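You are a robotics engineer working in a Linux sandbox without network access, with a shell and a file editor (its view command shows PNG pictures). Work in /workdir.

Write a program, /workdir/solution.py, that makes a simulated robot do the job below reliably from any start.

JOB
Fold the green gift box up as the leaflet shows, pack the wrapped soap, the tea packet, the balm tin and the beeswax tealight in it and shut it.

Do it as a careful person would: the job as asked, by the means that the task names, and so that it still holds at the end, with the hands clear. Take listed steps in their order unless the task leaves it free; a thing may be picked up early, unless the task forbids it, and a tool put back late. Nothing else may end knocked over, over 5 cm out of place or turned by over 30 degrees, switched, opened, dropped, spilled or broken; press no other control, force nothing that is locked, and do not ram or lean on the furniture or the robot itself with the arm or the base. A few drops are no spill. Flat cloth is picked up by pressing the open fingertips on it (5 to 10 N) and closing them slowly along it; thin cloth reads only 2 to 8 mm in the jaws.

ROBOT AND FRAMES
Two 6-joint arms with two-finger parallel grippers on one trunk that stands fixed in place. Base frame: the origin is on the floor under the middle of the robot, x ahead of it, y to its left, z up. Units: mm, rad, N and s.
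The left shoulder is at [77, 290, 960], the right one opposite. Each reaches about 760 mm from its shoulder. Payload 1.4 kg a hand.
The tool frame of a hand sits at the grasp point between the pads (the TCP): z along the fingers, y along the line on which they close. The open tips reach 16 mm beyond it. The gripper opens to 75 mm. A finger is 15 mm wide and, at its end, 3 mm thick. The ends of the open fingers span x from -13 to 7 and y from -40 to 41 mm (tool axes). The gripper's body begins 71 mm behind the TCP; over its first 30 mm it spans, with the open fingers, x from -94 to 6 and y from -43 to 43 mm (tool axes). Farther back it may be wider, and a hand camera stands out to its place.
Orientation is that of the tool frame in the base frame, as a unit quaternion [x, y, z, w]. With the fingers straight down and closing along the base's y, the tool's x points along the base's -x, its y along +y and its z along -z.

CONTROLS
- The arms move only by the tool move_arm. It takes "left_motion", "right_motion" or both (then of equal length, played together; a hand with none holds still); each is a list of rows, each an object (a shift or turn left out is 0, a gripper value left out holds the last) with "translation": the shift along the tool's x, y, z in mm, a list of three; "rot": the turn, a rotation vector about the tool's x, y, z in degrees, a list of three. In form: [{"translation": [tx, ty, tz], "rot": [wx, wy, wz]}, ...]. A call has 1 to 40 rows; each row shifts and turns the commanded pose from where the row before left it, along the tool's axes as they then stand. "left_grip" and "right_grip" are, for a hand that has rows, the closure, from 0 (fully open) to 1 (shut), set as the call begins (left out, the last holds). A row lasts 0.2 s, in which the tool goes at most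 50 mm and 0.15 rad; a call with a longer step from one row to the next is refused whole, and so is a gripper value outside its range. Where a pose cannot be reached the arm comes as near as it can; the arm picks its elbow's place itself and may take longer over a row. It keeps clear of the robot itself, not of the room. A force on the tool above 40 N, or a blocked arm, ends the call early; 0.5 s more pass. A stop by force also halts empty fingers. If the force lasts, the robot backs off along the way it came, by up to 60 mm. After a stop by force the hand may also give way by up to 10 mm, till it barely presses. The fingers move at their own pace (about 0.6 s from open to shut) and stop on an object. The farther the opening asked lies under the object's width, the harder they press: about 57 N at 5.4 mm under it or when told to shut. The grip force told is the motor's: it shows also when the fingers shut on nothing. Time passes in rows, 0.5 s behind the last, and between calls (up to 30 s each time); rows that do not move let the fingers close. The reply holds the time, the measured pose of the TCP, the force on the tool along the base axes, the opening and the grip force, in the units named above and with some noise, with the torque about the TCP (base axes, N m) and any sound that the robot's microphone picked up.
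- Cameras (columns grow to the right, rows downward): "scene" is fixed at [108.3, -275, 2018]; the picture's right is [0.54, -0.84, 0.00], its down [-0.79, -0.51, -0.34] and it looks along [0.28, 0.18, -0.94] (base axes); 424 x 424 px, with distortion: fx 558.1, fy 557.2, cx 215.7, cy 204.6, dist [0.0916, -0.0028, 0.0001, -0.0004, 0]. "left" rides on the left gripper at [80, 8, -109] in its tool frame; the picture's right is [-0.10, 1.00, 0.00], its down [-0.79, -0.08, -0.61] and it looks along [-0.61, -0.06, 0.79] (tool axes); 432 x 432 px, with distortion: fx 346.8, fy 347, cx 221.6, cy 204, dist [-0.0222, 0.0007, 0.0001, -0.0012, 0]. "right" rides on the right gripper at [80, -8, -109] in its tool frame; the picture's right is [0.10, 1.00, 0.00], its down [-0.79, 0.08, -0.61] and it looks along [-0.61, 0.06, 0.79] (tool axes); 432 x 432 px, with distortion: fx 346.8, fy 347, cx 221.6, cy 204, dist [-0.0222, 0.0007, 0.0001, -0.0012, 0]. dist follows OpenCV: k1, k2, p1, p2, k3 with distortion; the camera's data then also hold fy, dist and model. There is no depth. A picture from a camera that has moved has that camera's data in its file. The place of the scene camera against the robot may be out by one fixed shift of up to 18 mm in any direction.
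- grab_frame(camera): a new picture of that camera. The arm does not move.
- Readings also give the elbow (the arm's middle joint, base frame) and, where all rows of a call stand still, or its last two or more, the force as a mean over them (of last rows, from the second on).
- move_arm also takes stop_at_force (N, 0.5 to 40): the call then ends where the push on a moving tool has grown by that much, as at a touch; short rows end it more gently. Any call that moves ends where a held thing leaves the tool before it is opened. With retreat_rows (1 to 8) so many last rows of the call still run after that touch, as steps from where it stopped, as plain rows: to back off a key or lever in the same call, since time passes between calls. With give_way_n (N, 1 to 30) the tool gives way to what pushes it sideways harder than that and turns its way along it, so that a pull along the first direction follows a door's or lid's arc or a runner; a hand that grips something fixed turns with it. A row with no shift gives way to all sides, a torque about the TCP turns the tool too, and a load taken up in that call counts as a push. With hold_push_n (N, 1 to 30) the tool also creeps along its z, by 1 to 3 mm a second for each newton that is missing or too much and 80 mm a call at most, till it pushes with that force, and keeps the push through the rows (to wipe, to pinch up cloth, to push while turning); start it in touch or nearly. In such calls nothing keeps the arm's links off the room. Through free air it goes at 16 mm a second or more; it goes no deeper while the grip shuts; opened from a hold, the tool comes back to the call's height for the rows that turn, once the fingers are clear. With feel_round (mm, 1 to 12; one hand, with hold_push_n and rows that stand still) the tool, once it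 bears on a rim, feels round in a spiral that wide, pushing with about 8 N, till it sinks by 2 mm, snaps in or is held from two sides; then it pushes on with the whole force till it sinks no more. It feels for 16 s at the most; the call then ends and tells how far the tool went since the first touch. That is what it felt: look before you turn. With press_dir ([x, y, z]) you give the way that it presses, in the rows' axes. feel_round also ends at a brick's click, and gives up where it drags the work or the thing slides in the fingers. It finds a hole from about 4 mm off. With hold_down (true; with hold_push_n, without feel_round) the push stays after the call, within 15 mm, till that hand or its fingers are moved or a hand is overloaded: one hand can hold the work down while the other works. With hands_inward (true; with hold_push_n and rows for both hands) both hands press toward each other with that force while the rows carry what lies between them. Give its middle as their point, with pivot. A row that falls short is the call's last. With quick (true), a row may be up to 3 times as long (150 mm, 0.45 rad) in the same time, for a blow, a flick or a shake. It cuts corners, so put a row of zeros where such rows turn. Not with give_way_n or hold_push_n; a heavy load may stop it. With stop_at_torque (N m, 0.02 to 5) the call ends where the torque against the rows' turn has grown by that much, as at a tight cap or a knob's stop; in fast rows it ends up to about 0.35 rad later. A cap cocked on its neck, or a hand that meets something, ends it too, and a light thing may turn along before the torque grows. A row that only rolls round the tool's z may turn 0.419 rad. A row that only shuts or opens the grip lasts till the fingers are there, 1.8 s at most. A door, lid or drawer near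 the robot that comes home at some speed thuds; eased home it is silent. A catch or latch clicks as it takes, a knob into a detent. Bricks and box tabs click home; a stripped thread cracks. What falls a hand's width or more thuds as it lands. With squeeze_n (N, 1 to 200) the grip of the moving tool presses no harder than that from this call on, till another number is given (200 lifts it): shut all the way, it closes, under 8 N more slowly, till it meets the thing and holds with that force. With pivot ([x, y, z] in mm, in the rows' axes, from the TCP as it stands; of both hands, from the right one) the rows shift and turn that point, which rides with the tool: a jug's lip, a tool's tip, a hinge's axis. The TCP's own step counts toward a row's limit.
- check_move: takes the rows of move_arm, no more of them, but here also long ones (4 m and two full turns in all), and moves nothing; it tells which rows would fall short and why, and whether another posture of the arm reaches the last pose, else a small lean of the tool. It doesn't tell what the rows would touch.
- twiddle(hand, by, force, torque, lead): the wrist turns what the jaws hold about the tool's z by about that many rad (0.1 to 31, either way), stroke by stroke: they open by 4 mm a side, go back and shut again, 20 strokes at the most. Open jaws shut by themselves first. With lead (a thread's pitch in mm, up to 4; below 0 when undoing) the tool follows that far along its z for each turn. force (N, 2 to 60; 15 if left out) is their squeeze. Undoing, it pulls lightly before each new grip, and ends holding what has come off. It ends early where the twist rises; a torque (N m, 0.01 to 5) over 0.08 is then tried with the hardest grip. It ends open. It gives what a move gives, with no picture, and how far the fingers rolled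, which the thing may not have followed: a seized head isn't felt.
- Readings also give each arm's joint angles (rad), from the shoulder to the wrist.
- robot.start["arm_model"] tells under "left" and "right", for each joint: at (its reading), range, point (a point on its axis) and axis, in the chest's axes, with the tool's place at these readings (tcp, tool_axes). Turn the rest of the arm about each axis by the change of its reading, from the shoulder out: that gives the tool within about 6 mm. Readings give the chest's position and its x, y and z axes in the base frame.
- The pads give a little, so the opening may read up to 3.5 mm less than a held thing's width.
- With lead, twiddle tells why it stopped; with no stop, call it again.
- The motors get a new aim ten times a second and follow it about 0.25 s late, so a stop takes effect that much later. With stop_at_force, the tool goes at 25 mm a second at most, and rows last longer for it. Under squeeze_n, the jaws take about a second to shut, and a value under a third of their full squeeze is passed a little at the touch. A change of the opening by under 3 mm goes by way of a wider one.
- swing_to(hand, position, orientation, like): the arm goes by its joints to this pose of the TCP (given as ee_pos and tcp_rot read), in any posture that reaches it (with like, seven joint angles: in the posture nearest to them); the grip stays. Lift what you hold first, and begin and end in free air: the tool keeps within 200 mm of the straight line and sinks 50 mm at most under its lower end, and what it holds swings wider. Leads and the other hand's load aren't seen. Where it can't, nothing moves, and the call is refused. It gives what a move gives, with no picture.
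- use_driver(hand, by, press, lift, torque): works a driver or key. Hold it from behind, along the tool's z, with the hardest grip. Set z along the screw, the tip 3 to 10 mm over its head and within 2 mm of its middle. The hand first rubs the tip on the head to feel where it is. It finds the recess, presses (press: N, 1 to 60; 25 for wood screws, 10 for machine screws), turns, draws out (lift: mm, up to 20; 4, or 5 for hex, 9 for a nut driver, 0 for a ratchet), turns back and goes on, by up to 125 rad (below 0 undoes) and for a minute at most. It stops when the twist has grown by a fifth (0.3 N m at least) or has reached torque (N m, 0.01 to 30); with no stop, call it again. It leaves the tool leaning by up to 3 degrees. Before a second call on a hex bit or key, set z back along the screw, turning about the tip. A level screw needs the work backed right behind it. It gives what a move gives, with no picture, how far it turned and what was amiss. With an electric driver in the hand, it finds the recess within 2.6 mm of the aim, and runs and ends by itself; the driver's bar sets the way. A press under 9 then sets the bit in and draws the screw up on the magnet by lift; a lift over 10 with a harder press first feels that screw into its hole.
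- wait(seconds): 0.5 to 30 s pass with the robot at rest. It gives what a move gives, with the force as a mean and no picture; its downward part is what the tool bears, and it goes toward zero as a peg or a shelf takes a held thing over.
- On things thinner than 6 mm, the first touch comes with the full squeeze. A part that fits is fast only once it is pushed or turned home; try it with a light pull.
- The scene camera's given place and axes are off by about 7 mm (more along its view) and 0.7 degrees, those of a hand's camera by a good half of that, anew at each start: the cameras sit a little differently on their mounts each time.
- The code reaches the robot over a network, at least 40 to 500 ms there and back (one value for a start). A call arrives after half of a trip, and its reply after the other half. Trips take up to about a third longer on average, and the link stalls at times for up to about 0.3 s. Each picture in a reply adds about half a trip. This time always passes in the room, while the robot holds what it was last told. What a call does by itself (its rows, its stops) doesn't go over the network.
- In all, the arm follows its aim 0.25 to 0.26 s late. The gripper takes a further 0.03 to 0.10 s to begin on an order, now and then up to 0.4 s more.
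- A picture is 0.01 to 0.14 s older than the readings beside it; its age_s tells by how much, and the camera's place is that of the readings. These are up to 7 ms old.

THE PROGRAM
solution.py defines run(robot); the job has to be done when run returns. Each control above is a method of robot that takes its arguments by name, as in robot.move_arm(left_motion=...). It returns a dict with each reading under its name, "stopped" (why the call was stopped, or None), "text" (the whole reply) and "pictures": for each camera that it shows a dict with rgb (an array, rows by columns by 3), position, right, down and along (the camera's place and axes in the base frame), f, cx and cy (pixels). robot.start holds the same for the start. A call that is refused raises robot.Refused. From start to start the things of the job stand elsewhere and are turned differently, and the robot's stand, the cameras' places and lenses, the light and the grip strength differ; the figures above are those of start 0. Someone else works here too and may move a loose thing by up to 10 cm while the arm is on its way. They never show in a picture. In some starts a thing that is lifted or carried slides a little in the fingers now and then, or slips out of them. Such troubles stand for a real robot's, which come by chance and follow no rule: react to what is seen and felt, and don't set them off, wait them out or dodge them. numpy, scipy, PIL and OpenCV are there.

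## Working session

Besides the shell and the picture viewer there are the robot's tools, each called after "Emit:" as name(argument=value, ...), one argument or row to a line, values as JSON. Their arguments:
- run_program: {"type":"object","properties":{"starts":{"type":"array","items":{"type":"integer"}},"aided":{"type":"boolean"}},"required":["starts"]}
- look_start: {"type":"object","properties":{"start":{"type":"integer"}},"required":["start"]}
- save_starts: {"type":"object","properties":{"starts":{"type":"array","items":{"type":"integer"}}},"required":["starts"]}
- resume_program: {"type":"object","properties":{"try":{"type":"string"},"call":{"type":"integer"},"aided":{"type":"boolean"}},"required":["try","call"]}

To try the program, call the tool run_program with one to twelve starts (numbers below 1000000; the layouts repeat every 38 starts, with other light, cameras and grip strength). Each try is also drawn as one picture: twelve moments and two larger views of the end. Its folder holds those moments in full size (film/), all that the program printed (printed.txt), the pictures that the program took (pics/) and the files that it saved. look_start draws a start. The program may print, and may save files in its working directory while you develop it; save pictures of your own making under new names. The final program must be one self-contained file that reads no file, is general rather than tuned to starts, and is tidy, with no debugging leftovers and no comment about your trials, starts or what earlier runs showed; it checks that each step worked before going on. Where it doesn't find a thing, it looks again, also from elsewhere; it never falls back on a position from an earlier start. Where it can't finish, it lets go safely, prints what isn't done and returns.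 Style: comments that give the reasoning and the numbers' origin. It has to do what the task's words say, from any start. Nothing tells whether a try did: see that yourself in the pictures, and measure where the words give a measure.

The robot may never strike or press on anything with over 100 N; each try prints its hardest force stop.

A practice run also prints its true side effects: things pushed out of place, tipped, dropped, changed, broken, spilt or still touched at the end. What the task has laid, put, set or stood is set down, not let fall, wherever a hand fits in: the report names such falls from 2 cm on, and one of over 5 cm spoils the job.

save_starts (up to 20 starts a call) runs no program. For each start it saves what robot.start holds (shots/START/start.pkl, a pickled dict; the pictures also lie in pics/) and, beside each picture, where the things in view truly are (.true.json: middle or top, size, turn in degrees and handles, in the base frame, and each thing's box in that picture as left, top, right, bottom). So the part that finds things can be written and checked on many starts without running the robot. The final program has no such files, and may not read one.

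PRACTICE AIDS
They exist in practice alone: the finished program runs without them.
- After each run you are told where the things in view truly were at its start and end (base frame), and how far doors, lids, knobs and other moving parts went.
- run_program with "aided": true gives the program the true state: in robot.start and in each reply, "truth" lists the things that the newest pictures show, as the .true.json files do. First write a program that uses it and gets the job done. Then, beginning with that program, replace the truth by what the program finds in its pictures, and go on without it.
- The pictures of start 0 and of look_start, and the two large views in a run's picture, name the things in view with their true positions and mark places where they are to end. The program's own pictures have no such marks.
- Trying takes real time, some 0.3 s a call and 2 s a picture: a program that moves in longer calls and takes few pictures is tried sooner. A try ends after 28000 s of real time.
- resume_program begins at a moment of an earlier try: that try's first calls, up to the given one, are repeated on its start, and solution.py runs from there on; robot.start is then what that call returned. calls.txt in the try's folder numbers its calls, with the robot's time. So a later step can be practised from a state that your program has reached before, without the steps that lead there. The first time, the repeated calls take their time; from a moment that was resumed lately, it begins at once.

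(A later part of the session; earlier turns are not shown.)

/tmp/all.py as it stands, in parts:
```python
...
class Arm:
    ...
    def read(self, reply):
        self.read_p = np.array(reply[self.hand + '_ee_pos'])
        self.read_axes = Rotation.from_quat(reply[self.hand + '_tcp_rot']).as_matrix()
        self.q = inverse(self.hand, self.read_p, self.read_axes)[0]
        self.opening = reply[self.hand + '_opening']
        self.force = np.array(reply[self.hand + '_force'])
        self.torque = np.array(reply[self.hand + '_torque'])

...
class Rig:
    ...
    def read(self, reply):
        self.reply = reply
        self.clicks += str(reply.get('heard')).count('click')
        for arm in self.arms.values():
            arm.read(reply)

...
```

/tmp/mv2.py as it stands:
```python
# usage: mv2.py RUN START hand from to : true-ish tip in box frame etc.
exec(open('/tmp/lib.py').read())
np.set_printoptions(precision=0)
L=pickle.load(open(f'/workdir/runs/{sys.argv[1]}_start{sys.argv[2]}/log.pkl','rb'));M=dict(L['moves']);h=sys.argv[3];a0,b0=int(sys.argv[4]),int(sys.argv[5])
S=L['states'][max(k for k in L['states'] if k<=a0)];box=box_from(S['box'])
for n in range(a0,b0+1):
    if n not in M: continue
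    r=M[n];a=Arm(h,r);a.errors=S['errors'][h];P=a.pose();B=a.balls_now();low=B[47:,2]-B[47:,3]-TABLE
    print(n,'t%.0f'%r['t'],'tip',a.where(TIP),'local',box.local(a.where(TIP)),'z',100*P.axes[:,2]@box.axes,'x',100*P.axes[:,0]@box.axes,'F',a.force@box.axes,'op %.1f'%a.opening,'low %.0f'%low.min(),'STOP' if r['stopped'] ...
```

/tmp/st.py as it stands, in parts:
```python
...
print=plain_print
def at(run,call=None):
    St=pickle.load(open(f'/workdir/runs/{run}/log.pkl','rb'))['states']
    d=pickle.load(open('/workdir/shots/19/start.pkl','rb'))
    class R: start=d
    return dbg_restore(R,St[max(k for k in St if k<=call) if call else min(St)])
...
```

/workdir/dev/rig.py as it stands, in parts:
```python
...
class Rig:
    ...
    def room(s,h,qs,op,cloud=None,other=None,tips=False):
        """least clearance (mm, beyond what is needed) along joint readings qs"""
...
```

View /workdir/runs/067_start177/film.png

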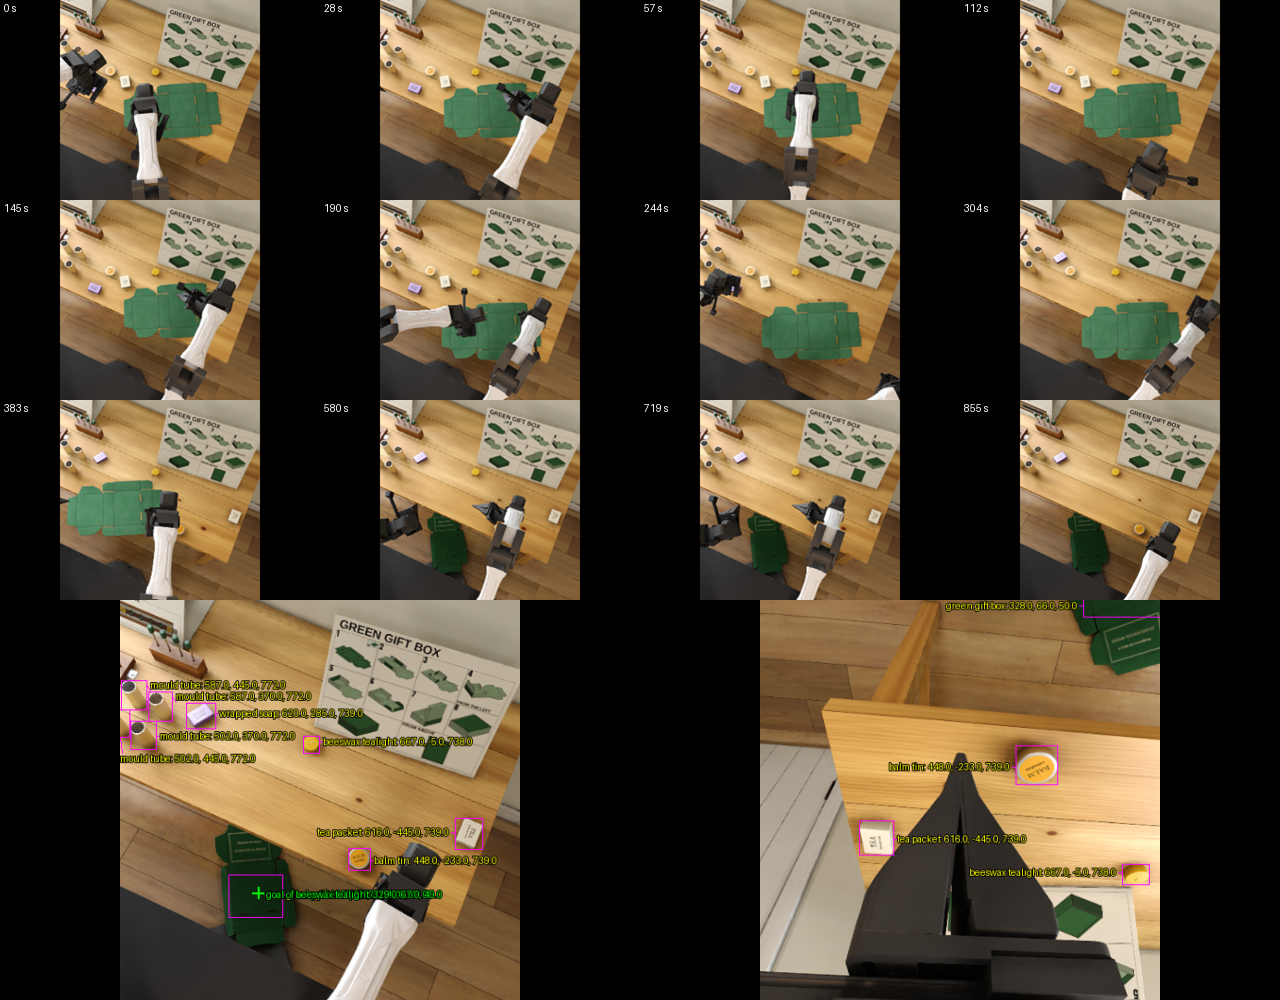

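```bash
cd /workdir; sed -n 70,90p runs/067_start177/lines.txt | cut -c1-220; cat src/j_shift.py; python3 - <<'EOF'
exec(open('/tmp/st.py').read())
rig=at('067_start177',100);print(rig.room.near,rig.room.right)
EOF
```

```text
177   drag 0.83 [-4.9  2.3] [0.7 0. ]
178   drag 1.00 [-3.7  2. ] [ 0.2 -0.6]
182 box 0.82 [435.  42.] 29  | off [-9.  5.] -0 
182 plan Overfold side+ -9 ('left', (0, 1, -30, -3), ((-45, -50, 3.0), 68))
184   confirm 0.71 [-1.2 -0.2  0. ] 0.2 95
189   push 65 [ 8.4  2.4 -8. ] | side+ 47
190   push 100 [ 0.   0.4 -0.2] | side+ 94
192   push 130 [ 3.5 -0.8 -1.1] | side+ 123
196 stopped stopped in row 2 (left hand): the arm was blocked; the commanded pose is now the measured one
197 stopped stopped in row 5 (left hand): the arm was blocked; the commanded pose is now the measured one
197 say Trouble: stopped in row 5 (left hand): the arm was blocked
202   heard: thud
204 box 0.02 [286. 193.] -18 side+ 43 front ear+ 3 back ear+ 4 | off [-36. 124.] -141 side+=79 front ear+=-1 back ear+=-1
207 box 0.02 [437.  38.] 26 side+ 87 front ear+ 7 back ear+ 4 | off [115. -31.] -97 side+=79 front ear+=-1 back ear+=-1
210 box 0.02 [436.  39.] 26 side+ 75 front ear+ 17 back ear+ 7 | off [114. -30.] -97 side+=79 front ear+=-1 back ear+=-1
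210 say Trouble: the box does not look as it should
214 box 0.02 [286. 194.] -18 side+ 47 front ear+ 3 back ear+ 0 | off [-37. 125.] -141 side+=79 front ear+=-1
217 box 0.02 [435.  43.] 25 side+ 51 front ear+ 33 back ear+ 18 | off [112. -26.] -98 side+=79 front ear+=-1 back ear+=-1
220 box 0.01 [435.  41.] 26 side+ 51 front ear+ 33 back ear+ 15 | off [112. -27.] -97 side+=79 front ear+=-1 back ear+=-1
220 say Trouble: the box does not look as it should
224 box 0.01 [286. 193.] -18 side+ 51 front ear+ 0 back ear+ 15 | off [-37. 125.] -141 side+=79 back ear+=-1

# ---------------------------------------------------------------- shifting the box

NEAR_ENOUGH = 25.0  # mm from its goal within which the box is left


def between(start, goal, f):
    return Box(start.p + (goal.p - start.p) * f, start.yaw + wrap(goal.yaw - start.yaw) * f, start.angles)


def stages(start, goal, count=3):
    return [between(start, goal, f) for f in np.linspace(0, 1, count)]


def shift_of(start, goal):
    """The farthest that either end of the box moves (mm)."""
    return max(np.linalg.norm(goal.at(0, y, 0) - start.at(0, y, 0)) for y in (-100, 230))


class Drag(Step):
    """Slide the card along with shut fingertips pressed on it: the pads hold better than the table does.

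    Two hands can turn it too. One hand alone, near the middle, only draws it along.
    """

    FORCE = 8.0
    OVERSHOOT = 1.22  # the card creeps under the pads, and follows about four fifths of the way
    meetings = [(k, k, 0) for k in (0, 1, 2, 4)]

    def __init__(self, box, hands):
        super().__init__(box, 'box')

        def pressing(rows, shortlist):
            spots = [(self.FORCE, x, y, CARD) for x in (-45, 0, 45) for y in rows if lies_flat(box, y)]
            return holding(spots, self.box.cloud(), shortlist)

        self.work = pressing((150, 190, 225) if hands == 2 else (20, 95), 30)
        self.help = pressing((-95, -30, 20), 100) if hands == 2 else None

    def perform(self, rig, plan, goal):
        holds = [Hold(rig, name, way) for name, way in ((plan.hand, plan.way), (OTHER[plan.hand], plan.other_way)) if way]
        rig.travel({**ASIDE, **{hold.name: hold.pose(50).within(rig.box) for hold in holds}}, dict.fromkeys(HANDS, 0))
        confirm_box(rig, plan.hand)
        start, leads = rig.box, {hold: ZERO for hold in holds}

        def spot(hold, f):
            return between(start, goal, f).at(*hold.spot)

        def play(steps):
            def pose(hold, f, height, press, pull):
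                friction = unit(spot(hold, f + 0.01) - spot(hold, f) + 1e-9) * 0.5 * self.FORCE
                return Pose(spot(hold, f) + EZ * height + leads[hold] * pull, between(start, goal, f).axes @ hold.axes,
                            hold.corner, friction * pull - EZ * self.FORCE * press)

            rig.run({hold.name: [hold.arm.target(pose(hold, *step)) for step in steps] for hold in holds})

        def misses(f):
            return np.array([spot(hold, f) - hold.arm.where(hold.corner) for hold in holds]) * [1, 1, 0]

        play([(0, height, 0, 0) for height in (38, 26, 16, 10, 6, 3, 0, -2)] + [(0, 0, press, 0) for press in (0.4, 0.8, 1)])
        at_first = misses(0)
        marks = blend(0, 1, int(shift_of(start, goal) / 7) + 2)
        for part in np.split(marks, range(10, len(marks), 10)) + [[1, 1, 1]] * 3:
            play([(f, 0, 1, 1) for f in part])
            behind = misses(part[-1]) - at_first
            dbg('  drag %.2f' % part[-1], *behind[:, :2])  #DBG
            if part[-1] == 1 and np.abs(behind).max() < 5:
                break
            leads = {hold: np.clip(leads[hold] + 0.7 * miss, -30, 30) for hold, miss in zip(holds, behind)}
        play([(1, 0, share, share ** 2) for share in (0.7, 0.4, 0.1)] + [(1, height, 0, 0) for height in (10, 30, 50, 70)])


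class Tow(Step):
    """Once the front wall is locked it is stiff enough to be a handle."""

    OVERSHOOT = 1.0

    def __init__(self, box):
        super().__init__(box, 'box')
        ways = list(product((0, -35, 35), FLIPS, (0, 15, -15, 30, -30)))
        self.work = Part(ways, [0.05 * abs(x) + 0.1 * abs(lean) for x, _, lean in ways],
                         [[self.pose(way, lift) for lift in (0, 60)] for way in ways], 30, self.box.cloud(family('front')))

    def pose(self, way, lift=0):
        return Pose([way[0], -65, 30 + lift], straddle(EY, *way[1:], 0))

    def perform(self, rig, plan, goal):
        hand, _ = self.take_up(rig, plan, self.pose(plan.way, 60), 30)
        grip, start = self.pose(plan.way), rig.box
        hand.settle(self.pose(plan.way, 45), 2.5)
        hand.glide(grip, 8)
        hand.settle(grip, 2)
        if not 4 < hand.pinch(grip, 30) < 14:
            if hand.arm.opening > 14 and rig.box.angles['back'] < 25:  # the inner wall has sprung out
                rig.box, rig.expected = rig.box.bent({'top': 80, 'inner': 60}), {'top': 80}
            raise Trouble('the front wall is not in the fingers')
        hand = Hand(rig, plan.hand)
        hand.play([grip.within(box) for box in stages(start, goal, int(shift_of(start, goal) / 10) + 3)])
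        hand.frame = goal
        hand.settle(grip, 3, 2)
        hand.play([self.pose(plan.way, lift) for lift in (0, 0, 0, 10, 25, 45, 65)], 30, squeeze_n=200)


def box_clearance(rig, boxes):
    """Room (mm) between the box at these places and the other things on the table."""
    cloud = Box(ZERO, 0, boxes[0].angles).cloud()
    return min(rig.room.distance(box.p + cloud @ box.axes.T).min() for box in boxes)


def ground_of(boxes):
    """Points of the box that are low enough to meet a gift, at all these places."""
    cloud = Box(ZERO, 0, boxes[0].angles).cloud()
    return np.vstack([box.p + cloud[cloud[:, 2] < 25] @ box.axes.T for box in boxes])


def gifts_in_the_way(rig, start, goal):
    """Loose gifts that the box would sweep along, or that would lie too near it at the goal."""
    sweep, there = ground_of(stages(start, goal, 7)[1:]), ground_of([goal])
    return [gift for gift in rig.loose_gifts()
            if gift.side_distance(sweep).min() < 12 or gift.side_distance(there).min() < 30]


def free_places(rig):
    """Other places, on a grid, to which the box can be slid without meeting anything that is mapped."""
    box, facing = rig.box, 180 * round(rig.box.yaw / 180)
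    least = min(20, box_clearance(rig, [box]))
    places = [Box((x, y), facing + yaw, box.angles)
              for x in np.arange(max(rig.room.near + 45, 310), 570, 30) for y in range(-300, 301, 50)
              for yaw in range(-30, 31, 15)]
    return [place for place in places if abs(place.at(0, 80, 0)[1]) < 210 and shift_of(box, place) > NEAR_ENOUGH
            and box_clearance(rig, [place]) >= 20 and box_clearance(rig, stages(box, place, 5)) >= least - 5]


def gifts_under(rig, plan):
    """Loose gifts that lie where a plan has the hands."""
    return [gift for gift in rig.loose_gifts() if plan.hand and gift_gaps(plan.balls, gift).min() < 3]


def best_place(rig, steps, floor):
    """The place for the box that suits the next step, and as many as may be of those after it; None if there is none.

    Each step that can be done there saves a shift of the box, and counts 8; a gift that has to make room costs 5.
    """
    def plan_at(place, step, least):
        # The box ends up to 12 mm beside the place that it was meant for.
        return step.plan(rig, [place], [], least) if step.stands(rig, place, 12) else NO_PLAN

    def attempt(place):
        return steps[0].label, *place.p, place.yaw

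    plans = {place: plan_at(place, steps[0], floor) for place in free_places(rig)}
    values = {place: min(plan.score, 6) - 0.01 * shift_of(rig.box, place) - 20 * rig.tried[attempt(place)]
              - 5 * len({*gifts_in_the_way(rig, rig.box, place), *gifts_under(rig, plan)})
              for place, plan in plans.items() if plan.hand}
    if not values:
        return None
    going = [place for place in values if plans[place].score > GOOD + 2]
    for step in steps[1:]:
        going = sorted(going, key=values.get, reverse=True)[:40]
        later = {place: plan_at(place, step, GOOD + 2).score for place in going}
        going = [place for place in going if later[place] > GOOD + 2]
        for place in going:
            values[place] += 8 + 0.3 * min(later[place], 4)
    place = max(values, key=values.get)
    dbg('best place', place.p[:2], place.yaw, '%.0f value %.0f' % (plans[place].score, values[place]), 'of', len(plans), len(values))  #DBG
    rig.tried[attempt(place)] += 1
    return place


def packing_place(rig):
    """The place where the box can be shut, and to which the fewest gifts have to be carried in two goes."""
    shut, trial = Shut(rig.box), copy(rig)
    scores = {place: shut.plan(rig, [place], [], GOOD + 2).score for place in free_places(rig) + [rig.box]}
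    in_the_way = {place: gifts_in_the_way(rig, rig.box, place) for place in scores if scores[place] > GOOD + 2}
    values = {place: 0.3 * min(scores[place], 8) - 0.01 * shift_of(rig.box, place) - 4 * (len(gifts) + (place is not rig.box))
              for place, gifts in in_the_way.items()}
    best = -np.inf, rig.box
    for place in sorted(values, key=values.get, reverse=True):
        if values[place] <= best[0]:
            break
        trial.box = place
        carries = [plan_carries(trial, gift, [berth(place, gift.name)])[0] for gift in rig.loose_gifts() if gift not in in_the_way[place]]
        value = values[place] - sum(np.interp(carry.score, (GOOD, GOOD + 1, 4), (5, 2, 0)) for carry in carries)
        best = max(best, (value, place), key=lambda entry: entry[0])
    dbg('best place', best[1].p[:2], best[1].yaw, '%.0f value %.0f' % (scores[best[1]], best[0]), 'for packing of', len(values))  #DBG
    return best[1]


def shift_box(rig, goal):
    """Take the box to a place, or as far toward it as the arms reach, in few pulls."""
    for _ in range(4):
        if shift_of(rig.box, goal) < NEAR_ENOUGH:
            return
        if not all(park(rig, gift.name, ground_of(stages(rig.box, goal, 7))) for gift in gifts_in_the_way(rig, rig.box, goal)):
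            return
        box = rig.box
        if is_locked(box):
            options = [(Tow(box), goal, 0)]
        else:
            options = [(Drag(box, 2), goal, 0), (Drag(box, 1), Box(goal.p, box.yaw, box.angles), 14)]
        pulls = [(step, between(box, end, f), cost + 20 * (1 - f)) for step, end, cost in options for f in (1, 0.6, 0.3)]
        pulls = [(step.plan(rig, stages(box, between(box, end, step.OVERSHOOT)), rig.loose_gifts()), step, end, cost)
                 for step, end, cost in pulls
                 if shift_of(box, end) > 15 and box_clearance(rig, [end]) > min(10, box_clearance(rig, [box]))]
        plan, step, end, _ = max(pulls, key=lambda pull: pull[0].score - pull[3], default=(NO_PLAN,) * 4)
        dbg('shift', plan[:4], 'to', getattr(end, 'p', 0), getattr(end, 'yaw', 0))  #DBG
        if plan.score < WORST:
            return
        step.perform(rig, plan, between(box, end, step.OVERSHOOT))
        rig.box = end
        check_box(rig)
390.0 -486.0
```

```bash
cd /workdir; cat src/h_plan.py; sed -n 1,250p src/i_fold.py
```

```text
# ---------------------------------------------------------------- choosing how to do a step

AMPLE = 15.0  # mm of clearance beyond which more is no better
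# A plan's score is the worth of its tightest clearance, less its costs. Above GOOD
# only the safety margins are touched; under WORST the hands would meet something.
GOOD, WORST = -9.0, -22.0
Plan = namedtuple('Plan', 'score hand way other_way balls')
NO_PLAN = Plan(-40.0, None, None, None, None)


def worth(margin):
    """What a clearance counts for; eating into the safety margins counts three times."""
    return np.minimum(margin, AMPLE) + 2 * np.minimum(margin, 0)


class Part:
    """One hand's part in a step: the ways to do it, each with a cost and key poses in the box's frame.

    The hand is to keep clear of the cloud, and to be able to press down with `need` (N),
    and to give the `last_push` (a force) at its last key pose.
    """

    def __init__(self, ways, costs, keys, opening, cloud, need=None, shortlist=40, last_push=None):
        self.ways, self.costs, self.opening, self.shortlist = ways, np.array(costs), opening, shortlist
        self.last_push = last_push
        self.p, self.axes = (np.array([[getattr(pose, field) for pose in row] for row in keys]) for field in ('p', 'axes'))
        self.need = None if need is None else np.broadcast_to(need, len(ways))
        balls = np.vstack([hand_balls('left', opening)[~ENDS], hand_balls('right', opening)[8]])
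        centres = balls[:, :3] @ np.swapaxes(self.axes, -1, -2) + self.p[..., None, :]
        gaps = np.minimum(centres[..., 2] - 3, cKDTree(cloud).query(centres, distance_upper_bound=52)[0] - 2)
        self.margins = (gaps - balls[:, 3]).min((1, 2))

    def reach(self, rig, hand, boxes, ways):
        """Poses, joints, margins and costs of some ways with the box at these places, as far as the arm alone tells."""
        p = np.concatenate([box.p + self.p[ways] @ box.axes.T for box in boxes], 1)
        axes = np.concatenate([box.axes @ self.axes[ways] for box in boxes], 1)
        _, slack, points, joint_axes = rig.arms[hand].solve(p, axes)
        margins, costs = np.minimum(self.margins[ways], (slack.min(1) - 0.08) * 120), self.costs[ways]
        tips = p + axes @ TIP
        if self.need is not None:
            margins = np.minimum(margins, rig.room.inside(tips).min(1) - 5)
            costs = costs + 40 * np.maximum(0, 1 - strongest_press(tips, points, joint_axes, EZ).min(1) / self.need[ways])
        if self.last_push is not None:
            share = strongest_press(tips[:, -1], points[:, -1], joint_axes[:, -1], boxes[-1].axes @ self.last_push)
            costs = costs + 30 * np.maximum(0, 1 - share)
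        return p, axes, points, margins, costs

    def rate(self, rig, hand, boxes, gifts):
        """The most promising ways, with their margins, costs and balls."""
        ways = np.nonzero(self.margins > -8)[0]
        p, axes, points, margins, costs = self.reach(rig, hand, boxes, ways)
        best = np.argsort(costs - worth(margins))
        best = best[margins[best] > -8][:self.shortlist]
        balls = rig.arms[hand].balls(p[best], axes[best], points[best], self.opening)
        margins = np.minimum(margins[best], rig.clearance(balls, gifts).min(1))
        if self.need is not None:  # a pressing hand's command lies lower, and nearer the stand
            sunk = balls[..., :MOTOR + 1, :] - [10, 0, 40, 0]
            margins = np.minimum(margins, (from_stand(sunk[..., :3]) - sunk[..., 3] - 12).min((1, 2)))
        return [self.ways[k] for k in ways[best]], margins, costs[best], balls


def low_corner(axes):
    """x of that corner of a fingertip which meets a level surface first."""
    return -5 * np.clip(axes[2, 0] / 0.1, -1, 1)


# How a holding hand may lean, toward which heading, and rolled by how much.
STANCES = list(product((10, 18, 25, 32, 40, 48), range(0, 360, 30), (0, 45, -45, 90, -90)))
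STANCE_AXES = [pointing_down(*stance) for stance in STANCES]


def holding(spots, cloud, shortlist=300):
    """The part of a hand that presses the card down, on one of some spots given as (need, x, y, z)."""
    ways = [(spot[1:], k) for spot in spots for k in range(len(STANCES))]
    needs = np.repeat([spot[0] for spot in spots], len(STANCES))
    costs = 0.05 * np.array([STANCES[k][0] for _, k in ways]) + 40 * np.maximum(0, 1 - Hold.FORCE / needs)
    keys = [[Pose((x, y, z + lift), STANCE_AXES[k]) for lift in (0, 50)] for (x, y, z), k in ways]
    return Part(ways, costs, keys, 0, cloud, np.minimum(needs, Hold.FORCE), shortlist)


class Hold(Hand):
    """A hand that presses the card on the table with its shut fingertips."""

    FORCE = 20.0

    def __init__(self, rig, name, way, force=FORCE):
        super().__init__(rig, name, rig.box)
        self.spot, self.axes, self.force = np.array(way[0], float), STANCE_AXES[way[1]], force
        self.corner = np.array([low_corner(self.axes), 0, 16])

    def pose(self, height, share=0):
        return Pose(self.spot + EZ * height, self.axes, self.corner, -EZ * self.force * share)

    def landing(self):
        return [self.pose(height) for height in (38, 26, 16, 10, 6, 3, 0, -2)]

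    def press(self):
        poses = self.landing()
        while True:
            try:
                return self.play(poses + [self.pose(0, share) for share in blend(0, 1, 5)])
            except Stopped:  # the arm counts as blocked a little sooner in some postures
                poses, self.force = [], 0.8 * self.force
                if self.force < 10:
                    raise

    def release(self):
        self.play([self.pose(0, share) for share in (0.6, 0.3, 0)] + [self.pose(height) for height in (10, 30, 50)])


class Step:
    """Something done to the box by a working hand, mostly with the other one's help.

    A step is laid out in the box's own frame, so it can be tried for size wherever the box may stand.
    """

    help = None  # the other hand's part
    # Key poses of the helper and of the worker that must clear each other, and how far the former is sunk.
    meetings = ((0, slice(None), 0), (0, slice(None), 40), (1, 0, 0))
    footing = ()  # places that must have the table under them

    def __init__(self, box, name):
        self.box, self.name, self.label = Box(ZERO, 0, box.angles), name, (type(self).__name__, name)

    def mismatch(self, way, other_ways):
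        """Cost of combining a way with each of the helper's."""
        return 0

    def stands(self, rig, box, margin=0):
        return all(rig.room.inside(box.at(*point)) > margin for point in self.footing)

    def plan(self, rig, boxes, gifts, floor=NO_PLAN.score):
        """The best pair of ways above a floor, with the box at these places. Ways tried before count less."""
        best = NO_PLAN._replace(score=floor)
        for hand in HANDS * self.stands(rig, boxes[0]):
            ways, margins, costs, balls = self.work.rate(rig, hand, boxes, gifts)
            costs = costs + [5 * rig.tried[self.label, hand, way] for way in ways]
            helper = None
            for k in np.argsort(costs - worth(margins)):
                if worth(margins[k]) - costs[k] <= best.score:
                    break
                if not self.help:
                    best = Plan(worth(margins[k]) - costs[k], hand, ways[k], None, balls[k])
                    break
                helper = helper or self.help.rate(rig, OTHER[hand], boxes, gifts)
                other_ways, other_margins, other_costs, other_balls = helper
                if not other_ways:
                    break
                cost = costs[k] + other_costs + self.mismatch(ways[k], other_ways)
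                margin = np.minimum(other_margins, margins[k])
                order = np.argsort(cost - worth(margin))
                for some in np.split(order, range(20, len(order), 20)):
                    if worth(margin[some[0]]) - cost[some[0]] <= best.score:
                        break
                    # The robot judges arms by their commands, and a pressing hand's lies some 40 mm lower.
                    gaps = [self.gaps(other_balls[some, theirs] - [0, 0, sunk, 0], balls[k, own]) - 12
                            for theirs, own, sunk in self.meetings]
                    scores = worth(np.minimum(margin[some], np.min(gaps, 0))) - cost[some]
                    if scores.max() > best.score:
                        j = some[scores.argmax()]
                        best = Plan(scores.max(), hand, ways[k], other_ways[j], np.vstack([balls[k], other_balls[j]]))
        return best if best.hand else NO_PLAN

    @staticmethod
    def gaps(sets, balls):
        """Gap between some balls and each of several sets. Neighbours overlap, so the outermost will do."""
        sets, balls = sets[..., OUTERMOST, :], balls[..., OUTERMOST, :].reshape(-1, 4)
        nearest = (cdist(sets[..., :3].reshape(-1, 3), balls[:, :3]) - balls[:, 3]).min(1)
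        return (nearest.reshape(len(sets), -1) - sets[..., 3]).min(1)

    def take_up(self, rig, plan, hover, opening):
        """Bring the hands over their places, look once more, and have the helper hold the card down."""
        other = OTHER[plan.hand]
        waiting = Hold(rig, other, plan.other_way).pose(50).within(rig.box) if self.help else ASIDE[other]
        rig.travel({plan.hand: hover.within(rig.box), other: waiting}, {plan.hand: opening, other: 0})
        confirm_box(rig, plan.hand)
        hold = self.help and Hold(rig, other, plan.other_way)
        if hold:
            hold.press()
        return Hand(rig, plan.hand, rig.box), hold

# ---------------------------------------------------------------- folding

# A crease that has been bent to an angle springs back to 0.62 of what lay beyond 13 degrees.
# So each panel is folded well past the upright, and then stands by itself.
def rest_angle(bent_to):
    return 0.62 * (bent_to - 13)


# For each kind of panel: its length from the crease, the moment at which that
# crease yields (N mm), and where along the crease a hand may work.
FOLDS = {'side': (49.6, 170, (0, -35, 35)), 'wing': (42, 150, (0, -15, 15)), 'flap': (41.5, 120, (0, -35, 35)),
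         'top': (55.3, 220, (0,)), 'front': (50.5, 230, (0,))}
FLIPS = (1, -1)  # the two ways round that the hand can be


def straddle(out, flip, lean, tilt):
    """Fingers down and closing along `out`; lean turns the tool about that line, tilt lifts the outer finger."""
    upright = np.column_stack([cross(EZ, flip * out), flip * out, -EZ])
    return turn(cross(out, EZ) * tilt * DEG) @ turn(out * lean * DEG) @ upright


def hold_spots(box, name):
    """Where the card can be held down while a panel is worked, as (need, x, y, z).

    The need (N) keeps the box from sliding, at a friction of 0.5, and from lifting behind the finger.
    """
    if name.startswith('wing'):
        spots = [(18, -32 * PANELS[name][2][0], y) for y in (140, 165, 195, 225)]
    elif name == 'flap':
        spots = [(16, x, y) for x in (-35, 0, 35) for y in (130, 150, 170)]
    elif name.startswith('side'):
        spots = [(18, x, y) for x in (-45, 0, 45) for y in (-50, 0, 50)] + [(23, 0, 95), (23, 0, -95)]
    elif name == 'top':
        spots = [(15, 0, 0), (15, 0, 25), (18, 0, 95), (20, 0, 140)]
    elif name == 'front':
        spots = [(17, x, y) for x in (-35, 0, 35) for y in (-10, 5, 20)]
    elif name == 'inner':
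        spots = [(14, 0, 30), (18, 0, 95), (19, 0, 110)]
    elif name == 'back':
        spots = [(1100 / (69 + y), x, y) for x in (-20, 0, 20) for y in (-20, -5, 10)]
    elif is_locked(box):
        return [(10, x, -65, 53) for x in (-50, 0, 50)] + [(10, x, -20, CARD) for x in (-40, 40)]
    else:
        spots = [(10, 0, y) for y in (10, 95, -95, 170, 220)]
    return [(*spot, CARD) for spot in spots if lies_flat(box, spot[2])]


def lies_flat(box, y):
    """Whether the card's middle strip lies on the table at y."""
    return all(box.angles[name] < 6 for name, beyond in (('front', y < -69), ('back', y > 69), ('lid', y > 118)) if beyond)


class PanelStep(Step):
    """A step that turns a panel about a crease that lies on the table."""

    def __init__(self, box, name):
        super().__init__(box, name)
        self.length, self.moment, self.spots = FOLDS[name.rstrip('+-')]
        self.crease, self.out, self.along = self.box.crease(name)
        self.start = self.box.bend(name)

    def axes_and_corner(self, flip, lean, tilt):
        return straddle(self.out, flip, lean, tilt), low_corner(straddle(self.out, flip, lean, 0))


class Lever(PanelStep):
    """Lever a flat panel up with one hand: one fingertip pins the card, the other grips the panel's edge and rises."""

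    def __init__(self, box, name):
        super().__init__(box, name)
        self.opening, play = (75, 4.5) if self.length > 45 else (70, 6.5)
        self.pin = self.crease * [1, 1, 0] - self.out * (self.opening + 1.5 - self.length * cos(self.start) - play)
        self.result = {name: 17}
        self.footing = [self.pin]
        # The hand's tilt in each stroke. Two take a panel far enough for a fingertip to fit under it.
        self.tops = (22, 28)
        ways = list(product(self.spots, FLIPS, (0, 15, -15, 25, -25, 35, -35)))
        keys = [[self.pose(way, 0), self.pose(way, self.tops[-1], opening=62), self.pose(way, 0, 50)] for way in ways]
        self.work = Part(ways, [0.1 * abs(lean) + 0.05 * abs(spot) for spot, _, lean in ways], keys, 70,
                         self.box.cloud([name]), need=24)

    def pose(self, way, tilt, height=0, force=0, opening=None):
        spot, flip, lean = way
        axes, corner = self.axes_and_corner(flip, lean, tilt)
        point = [corner, -flip * ((opening or self.opening) / 2 + 1.5), 16]
        return Pose(self.pin + self.along * spot + EZ * (CARD + height), axes, point, -EZ * force)

    def perform(self, rig, plan):
        way = plan.way
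        level = -np.arcsin(CARD / self.opening) / DEG - 0.3  # both tips down: one on the card, one on the table
        hand, _ = self.take_up(rig, plan, self.pose(way, level, 50), self.opening)
        hand.glide(self.pose(way, level, 8))
        hand.settle(self.pose(way, level, 6))
        state = (level, 24, self.opening)  # tilt, force, opening
        hand.play([self.pose(way, level, height) for height in (4, 2, 0, -2, -3)]
                  + [self.pose(way, level, 0, 24 * share) for share in (0.25, 0.5, 0.75, 1, 1)])

        def rock(tilt, force=24, opening=None, grip=None, pace=3, **options):
            nonlocal state
            goal = (tilt, force, opening or hand.arm.opening)
            steps = blend(state, goal, int(max(3, abs(tilt - state[0]) / pace)))
            hand.play([self.pose(way, tilt, 0, force, opening) for tilt, force, opening in steps], grip, **options)
            state = goal
            dbg_at(rig, 'rock %.0f op %.1f pin %s' % (tilt, hand.arm.opening, hand.where(self.pose(way, 0, opening=hand.arm.opening).point) - self.pose(way, 0).place), self.name)  #DBG

        # Take the weight off the outer finger, or friction keeps it from closing.
        for _ in range(4):
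            pin = self.pose(way, level).point + [0, way[1] * 1.5, 0]
            lever = hand.arm.where(ZERO) - hand.arm.where(pin)
            if (hand.arm.torque + cross(lever, hand.arm.force) / 1000) @ rig.box.axes @ self.along < 0.6:
                break
            level += 0.5
            rock(level)
        for stroke, top in enumerate(self.tops, 1):
            rock(level, opening=hand.arm.opening - 6, grip=0, squeeze_n=13)
            rock(level)
            rock(top)
            slipped = hand.arm.opening < self.length - 6
            state = (top, 24, hand.arm.opening)
            rock(top, opening=self.opening, grip=self.opening, squeeze_n=200)
            if slipped or stroke == len(self.tops):
                break
            rock(level, 20, pace=4)
            crept = hand.where(self.pose(way, level).point) - self.pose(way, level).place
            self.pin = self.pin + 0.7 * crept * [1, 1, 0]
        hand.play([self.pose(way, top, 0, 24 * share) for share in (0.6, 0.3, 0)]
                  + [self.pose(way, top, height) for height in (10, 30, 50, 70)])


class Overfold(PanelStep):
    """Push a panel up and over with the shut fingertips, while the other hand holds the card down."""

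    def __init__(self, box, name, end):
        super().__init__(box, name)
        self.end, self.flat = end, self.start < 7
        self.depth = min(11 if self.start < 45 else 17, self.length * sin(self.start) - 1)  # of the fingertips below the panel's edge
        self.before = self.tip(self.start, self.depth) + [14, 1]
        kin = ['front', 'top', 'inner', 'tab+', 'tab-'] if name in ('top', 'front') else [name]
        self.result = {name: rest_angle(end)}
        if name == 'top':
            self.result = {'front': box.angles['front'], 'top': rest_angle(end)}
        elif name == 'front':
            self.result['top'] = 72
        elif name.startswith('side'):  # its ears catch on the base as it goes over
            self.result.update({ear + name[-1]: box.angles[ear + name[-1]] or -15 for ear in ('front ear', 'back ear')})
        if self.flat:
            self.footing = [self.crease + self.out * (self.length + 20) + self.along * spot for spot in self.spots]
        angles = [self.start, max(self.start, 60), min(100, end), end]
        ways = list(product(self.spots, FLIPS, (0, 15, -15, 30, -30), (-10, -3, 4, 10) if self.flat else (-20, -10, -3, 6)))
        places = [self.before + [0, 50], self.before] + [self.tip(angle, self.depth) for angle in angles[1:]]
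        # Fingertips that lean in over a flat panel tend to ride up its edge.
        costs = [0.04 * abs(spot) + 0.1 * abs(lean) + 0.2 * abs(tilt + 5) + 6 * (self.flat and tilt < -3) for spot, _, lean, tilt in ways]
        self.work = Part(ways, costs, [[self.pose(way, place) for place in places] for way in ways], 0, self.box.cloud(kin),
                         shortlist=60, last_push=(EZ * cos(end) - self.out * sin(end)) * self.resistance(end))
        self.help = holding(hold_spots(box, name), np.vstack([self.box.bent({name: angle}).cloud() for angle in angles]))

    def resistance(self, angle):
        """The force (N) that turns the panel on. From 134 degrees a side's ears bear on the card beneath, and must bend too."""
        return self.moment / self.length + self.name.startswith('side') * np.interp(angle, (134, 148), (0, 10))

    def tip(self, angle, depth):
        """Where the fingertips are, out from the crease and above it, with the panel at an angle."""
        if angle <= 90:
            return np.array([self.length * cos(angle) + 1, self.length * sin(angle) - depth])
        return (self.length - max(11, depth - (angle - 90) / 8)) * np.array([cos(angle - 2.5), sin(angle - 2.5)])

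    def pose(self, way, place, force=ZERO):
        spot, flip, lean, tilt = way
        axes, corner = self.axes_and_corner(flip, lean, tilt)
        return Pose(self.crease + self.along * spot + self.out * place[0] + EZ * place[1], axes, [corner, -2 * flip, 16], force)

    def slant(self, way, spots):
        """How far the line from a hold to the panel's edge runs askew."""
        line = self.crease + self.along * way[0] + self.out * self.length - spots
        return line @ self.along / (line @ self.out)

    def mismatch(self, way, other_ways):
        # The box swivels about a hold that is out of line with the push.
        return 60 * np.maximum(0, np.abs(self.slant(way, np.array([spot for spot, _ in other_ways]))) - 0.12)

    def perform(self, rig, plan):
        way, start, depth = plan.way, self.start, self.depth
        outward = self.out + self.along * self.slant(way, np.array(plan.other_way[0]))

        def radial(angle):
            return outward * cos(angle) + EZ * sin(angle)

        hand, hold = self.take_up(rig, plan, self.pose(way, self.before + [0, 50]), 0)
        hand.glide(self.pose(way, self.before + [0, 4]))
        hand.settle(self.pose(way, self.before + [0, 3]), 2.5)
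        if self.flat:
            if not any(self.raise_edge(hand, way, radial) for _ in range(3)):
                raise Trouble('the fingers slip off the edge of the ' + self.name)
            start, depth = 13, self.length * sin(13) - 1

        def along_panel(angle):
            """While the panel is low, only a push toward its crease keeps the fingertips under it."""
            return 4.5 * np.clip((85 - angle) / 45, 0, 1)

        def push(angle):
            # The crease is a spring until it is back where it was bent to before.
            across = self.resistance(angle) * min(1, (angle - start) / (0.6 * start + 10))
            return self.pose(way, self.tip(angle, depth), radial(angle + 90) * across - radial(angle) * along_panel(angle))

        hand.glide(self.pose(way, self.tip(start, depth)), 5)
        poses = [self.pose(way, self.tip(start, depth), -self.out * along_panel(start) * share) for share in (0.3, 0.7, 1, 1)]
        angle = start
        for goal in sorted({min(goal, self.end) for goal in (65, 100, 130, 180) if goal > start}):
            hand.play(poses + [push(a) for a in blend(angle, goal, int((goal - angle) / (7 if angle < 130 else 4)) + 1)])
            angle, poses = goal, []
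            if angle > 70:
                hand.settle(push(angle), *((1.5, 4) if angle == self.end else (4, 1)))
            dbg_at(rig, 'push %d %s' % (angle, hand.where(push(angle).point) - push(angle).place), self.name)  #DBG
        # Follow the panel back as it springs, so that it does not flick the box about.
        hand.untrim()
        rest = self.tip(angle - 70, depth)
        hand.play([self.pose(way, self.tip(angle - back, depth), radial(angle - back + 90) * self.resistance(angle - 1.5 * back) * max(0, 1 - back / 50))
                   for back in (3, 8, *range(15, 70, 10))] + [self.pose(way, rest + step) for step in ([10, 8], [18, 25], [24, 45])])
        hold.release()

    def raise_edge(self, hand, way, radial):
        """Press on a flat panel's edge, and take it up by friction until it stays open enough to get under."""
        # A crease takes a set only beyond 13 degrees, and at the wall's top three of them share the bend.
        length, (top, enough) = self.length, (62, 54) if self.name == 'top' else (40, 28)
        lift = self.moment / length
        squeeze = max(6.5, lift / 0.7 + 1)  # the pads hold on card at a friction of about 0.8

        def tip():
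            offset = hand.where(self.pose(way, ZERO).point) - self.crease
            return np.array([offset @ self.out, offset[2]])

        def lifting(angle, share=1):
            force = radial(angle + 90) * lift * min(1, angle / (top - 15)) - radial(angle) * (squeeze + 0.5 * (angle < 8))
            return self.pose(way, self.tip(angle, 1.5) + felt, force * share)

        # The fingertip slides in along the table, so part of the push goes into friction at first.
        approach = ((8, 0.15), (5, 0.4), (2, 0.6), (1, 0.8), (1, 1), (1, 1), (1, 1))
        hand.play([self.pose(way, [length + 10, z]) for z in (1, -1, -3)]
                  + [self.pose(way, [length + gap, -1.5], -EZ * 3 - radial(0) * (squeeze + 0.5) * share) for gap, share in approach])
        felt = np.array([np.clip(tip()[0] - length - 1, -5, 3), 0])  # where the edge truly is
        for angles in ((0, 3, 6, 10, 14, 18, 22, 22), [*range(26, top + 1, 4), top], *([top + more] * 2 for more in (6, 12, 18, 24))):
            hand.play([lifting(angle) for angle in angles])
            angle = angles[-1]
            # Without the edge to stop it, the push carries the fingertip 15 mm and more toward the crease.
            held = np.linalg.norm(tip() - felt) > length - 8
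            dbg_at(hand.rig, 'edge %.1f lifted %s %s' % (felt[0], tip() - felt, held), 'front', 'top', 'inner', self.name)  #DBG
            if not held or heading(tip() - felt) > enough:
                break
        angle = min(angle, top)
```

```bash
cd /workdir; python3 /tmp/mv2.py 067_start177 left 186 203; python3 /tmp/mv2.py 067_start177 right 186 203; sed -n 186,205p runs/067_start177/calls.txt | cut -c1-200; ls runs/067_start177/film
```

```text
186 399.5 s move_arm
187 400.5 s move_arm
188 401.7 s move_arm
189 404.9 s move_arm
190 406.7 s move_arm
191 408.2 s move_arm
192 409.2 s move_arm
193 411.2 s move_arm
194 412.2 s move_arm
195 413.2 s move_arm
196 414.7 s move_arm
197 416.8 s move_arm
198 417.9 s move_arm
199 419.7 s move_arm
200 420.9 s move_arm
201 422.6 s move_arm
202 427.0 s move_arm
203 427.1 s grab_frame
204 427.2 s grab_frame
205 433.2 s move_arm
00_0s.png
01_28s.png
02_57s.png
03_112s.png
04_145s.png
05_190s.png
06_244s.png
07_304s.png
08_383s.png
09_580s.png
10_719s.png
11_855s.pngTraceback (most recent call last):
  File "/tmp/mv2.py", line 4, in <module>
    L=pickle.load(open(f'/workdir/runs/{sys.argv[1]}_start{sys.argv[2]}/log.pkl','rb'));M=dict(L['moves']);h=sys.argv[3];a0,b0=int(sys.argv[4]),int(sys.argv[5])
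                  ~~~~^^^^^^^^^^^^^^^^^^^^^^^^^^^^^^^^^^^^^^^^^^^^^^^^^^^^^^^^^^^^^^^^
FileNotFoundError: [Errno 2] No such file or directory: '/workdir/runs/067_start177_startleft/log.pkl'
Traceback (most recent call last):
  File "/tmp/mv2.py", line 4, in <module>
    L=pickle.load(open(f'/workdir/runs/{sys.argv[1]}_start{sys.argv[2]}/log.pkl','rb'));M=dict(L['moves']);h=sys.argv[3];a0,b0=int(sys.argv[4]),int(sys.argv[5])
                  ~~~~^^^^^^^^^^^^^^^^^^^^^^^^^^^^^^^^^^^^^^^^^^^^^^^^^^^^^^^^^^^^^^^^
FileNotFoundError: [Errno 2] No such file or directory: '/workdir/runs/067_start177_startright/log.pkl'
```

```bash
cd /workdir; python3 /tmp/mv2.py 067 177 left 186 203; python3 /tmp/mv2.py 067 177 right 186 203; cat /tmp/mv2.py
```

```text
186 t400 tip [565. 111. 741.] local [271. 261.  11.] z [ -3. -50. -87.] x [ -6.  87. -49.] F [ 0. -0.  2.] op 0.0 low 157 
187 t400 tip [567. 110. 737.] local [272. 260.   7.] z [ -3. -50. -87.] x [ -5.  87. -50.] F [-6.  6.  2.] op 0.0 low 153 
188 t402 tip [567. 109. 737.] local [272. 259.   7.] z [  0. -51. -86.] x [ -4.  86. -51.] F [ 7. -4.  0.] op 0.0 low 152 
189 t405 tip [538.  96. 762.] local [240. 261.  32.] z [ -1. -50. -86.] x [ -5.  86. -50.] F [11. -3. -1.] op 0.0 low 178 
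190 t407 tip [508.  77. 772.] local [204. 258.  42.] z [ -3. -50. -86.] x [ -5.  86. -50.] F [ 6. -1.  1.] op 0.0 low 188 
191 t408 tip [496.  69. 762.] local [190. 256.  32.] z [ -1. -51. -86.] x [ -5.  86. -51.] F [ 6. -3.  1.] op 0.0 low 178 
192 t409 tip [496.  69. 764.] local [190. 256.  34.] z [ -2. -51. -86.] x [ -5.  86. -51.] F [ 4.  2. -0.] op 0.0 low 179 
193 t411 tip [491.  65. 749.] local [184. 255.  19.] z [  0. -52. -86.] x [ -4.  86. -52.] F [ 7.  2. 11.] op 0.0 low 164 
194 t412 tip [491.  64. 749.] local [183. 254.  19.] z [ -0. -52. -86.] x [ -4.  86. -51.] F [ 5.  6. 10.] op 0.0 low 164 
195 t413 tip [490.  63. 753.] local [182. 254.  23.] z [ -1. -51. -86.] x [ -5.  86. -51.] F [7. 2. 4.] op 0.0 low 168 
196 t415 tip [497.  65. 755.] local [189. 252.  25.] z [  2. -52. -85.] x [ -4.  85. -52.] F [1. 0. 1.] op 0.0 low 170 STOP
197 t417 tip [498.  64. 755.] local [190. 251.  25.] z [  2. -52. -85.] x [ -3.  85. -52.] F [0. 0. 2.] op 0.0 low 169 STOP
198 t418 tip [500.  65. 755.] local [192. 251.  25.] z [  2. -52. -85.] x [ -3.  85. -52.] F [ 3. -0.  1.] op 0.0 low 169 
199 t420 tip [487.  81. 814.] local [188. 271.  84.] z [  0. -51. -86.] x [ -4.  86. -51.] F [-1. -1. -3.] op 0.0 low 229 
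200 t421 tip [486.  81. 814.] local [186. 272.  84.] z [ -0. -50. -86.] x [ -5.  86. -50.] F [-0. -2. -3.] op 0.0 low 230 
201 t423 tip [486.  81. 815.] local [187. 272.  85.] z [ -0. -50. -86.] x [ -5.  86. -50.] F [-1. -1. -2.] op 0.0 low 230 
202 t427 tip [357. 105. 901.] local [ 83. 352. 171.] z [ 60. -40. -69.] x [79. 18. 58.] F [ 2. -4. -1.] op 0.0 low 237 
186 t400 tip [411. -29. 729.] local [ 69. 209.  -1.] z [ 24.  15. -96.] x [-53.  85.  -0.] F [ 4.  0. 15.] op 0.0 low 140 
187 t400 tip [411. -29. 729.] local [ 70. 209.  -1.] z [ 24.  15. -96.] x [-53.  85.  -0.] F [ 4.  0. 14.] op 0.0 low 140 
188 t402 tip [411. -28. 729.] local [ 70. 209.  -1.] z [ 24.  15. -96.] x [-54.  84.  -0.] F [ 4. -0. 16.] op 0.0 low 140 
189 t405 tip [410. -29. 730.] local [ 69. 209.   0.] z [ 24.  15. -96.] x [-54.  84.  -0.] F [ 1.  0. 17.] op 0.0 low 141 
190 t407 tip [410. -29. 730.] local [ 69. 209.   0.] z [ 24.  15. -96.] x [-54.  84.  -0.] F [ 1. -0. 16.] op 0.0 low 141 
191 t408 tip [410. -29. 730.] local [ 69. 209.   0.] z [ 24.  15. -96.] x [-54.  84.  -0.] F [ 2.  1. 16.] op 0.0 low 141 
192 t409 tip [410. -29. 730.] local [ 69. 209.   0.] z [ 24.  15. -96.] x [-54.  84.  -0.] F [ 2. -1. 17.] op 0.0 low 141 
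193 t411 tip [410. -29. 730.] local [ 68. 209.   0.] z [ 24.  15. -96.] x [-54.  84.  -0.] F [ 1.  0. 16.] op 0.0 low 141 
194 t412 tip [410. -29. 730.] local [ 68. 209.   0.] z [ 24.  15. -96.] x [-54.  84.  -0.] F [ 2. -1. 17.] op 0.0 low 141 
195 t413 tip [410. -29. 730.] local [ 68. 209.   0.] z [ 24.  15. -96.] x [-54.  84.  -0.] F [ 1.  0. 17.] op 0.0 low 141 
196 t415 tip [413. -27. 734.] local [ 72. 209.   4.] z [ 25.  15. -95.] x [-53.  85.  -1.] F [-1. -2.  4.] op 0.0 low 144 STOP
197 t417 tip [414. -28. 734.] local [ 73. 208.   4.] z [ 23.  17. -96.] x [-53.  85.   2.] F [-2. -1.  6.] op 0.0 low 143 STOP
198 t418 tip [414. -28. 734.] local [ 73. 208.   4.] z [ 23.  17. -96.] x [-53.  85.   2.] F [-2.  0.  3.] op 0.0 low 144 
199 t420 tip [413. -27. 735.] local [ 72. 209.   5.] z [ 23.  18. -96.] x [-53.  85.   3.] F [-1. -0.  1.] op 0.0 low 144 
200 t421 tip [413. -27. 735.] local [ 72. 209.   5.] z [ 23.  18. -96.] x [-53.  85.   3.] F [-1.  0.  0.] op 0.0 low 144 
201 t423 tip [409. -38. 798.] local [ 64. 201.  68.] z [ 22.  18. -96.] x [-53.  85.   3.] F [-1.  1. -2.] op 0.0 low 207 
202 t427 tip [464. -83. 860.] local [ 92. 136. 130.] z [ 36.  85. -38.] x [12. 36. 92.] F [-4.  5.  2.] op 0.0 low 124 
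# usage: mv2.py RUN START hand from to : true-ish tip in box frame etc.
exec(open('/tmp/lib.py').read())
np.set_printoptions(precision=0)
L=pickle.load(open(f'/workdir/runs/{sys.argv[1]}_start{sys.argv[2]}/log.pkl','rb'));M=dict(L['moves']);h=sys.argv[3];a0,b0=int(sys.argv[4]),int(sys.argv[5])
S=L['states'][max(k for k in L['states'] if k<=a0)];box=box_from(S['box'])
for n in range(a0,b0+1):
    if n not in M: continue
    r=M[n];a=Arm(h,r);a.errors=S['errors'][h];P=a.pose();B=a.balls_now();low=B[47:,2]-B[47:,3]-TABLE
    print(n,'t%.0f'%r['t'],'tip',a.where(TIP),'local',box.local(a.where(TIP)),'z',100*P.axes[:,2]@box.axes,'x',100*P.axes[:,0]@box.axes,'F',a.force@box.axes,'op %.1f'%a.opening,'low %.0f'%low.min(),'STOP' if r['stopped'] else '')
```

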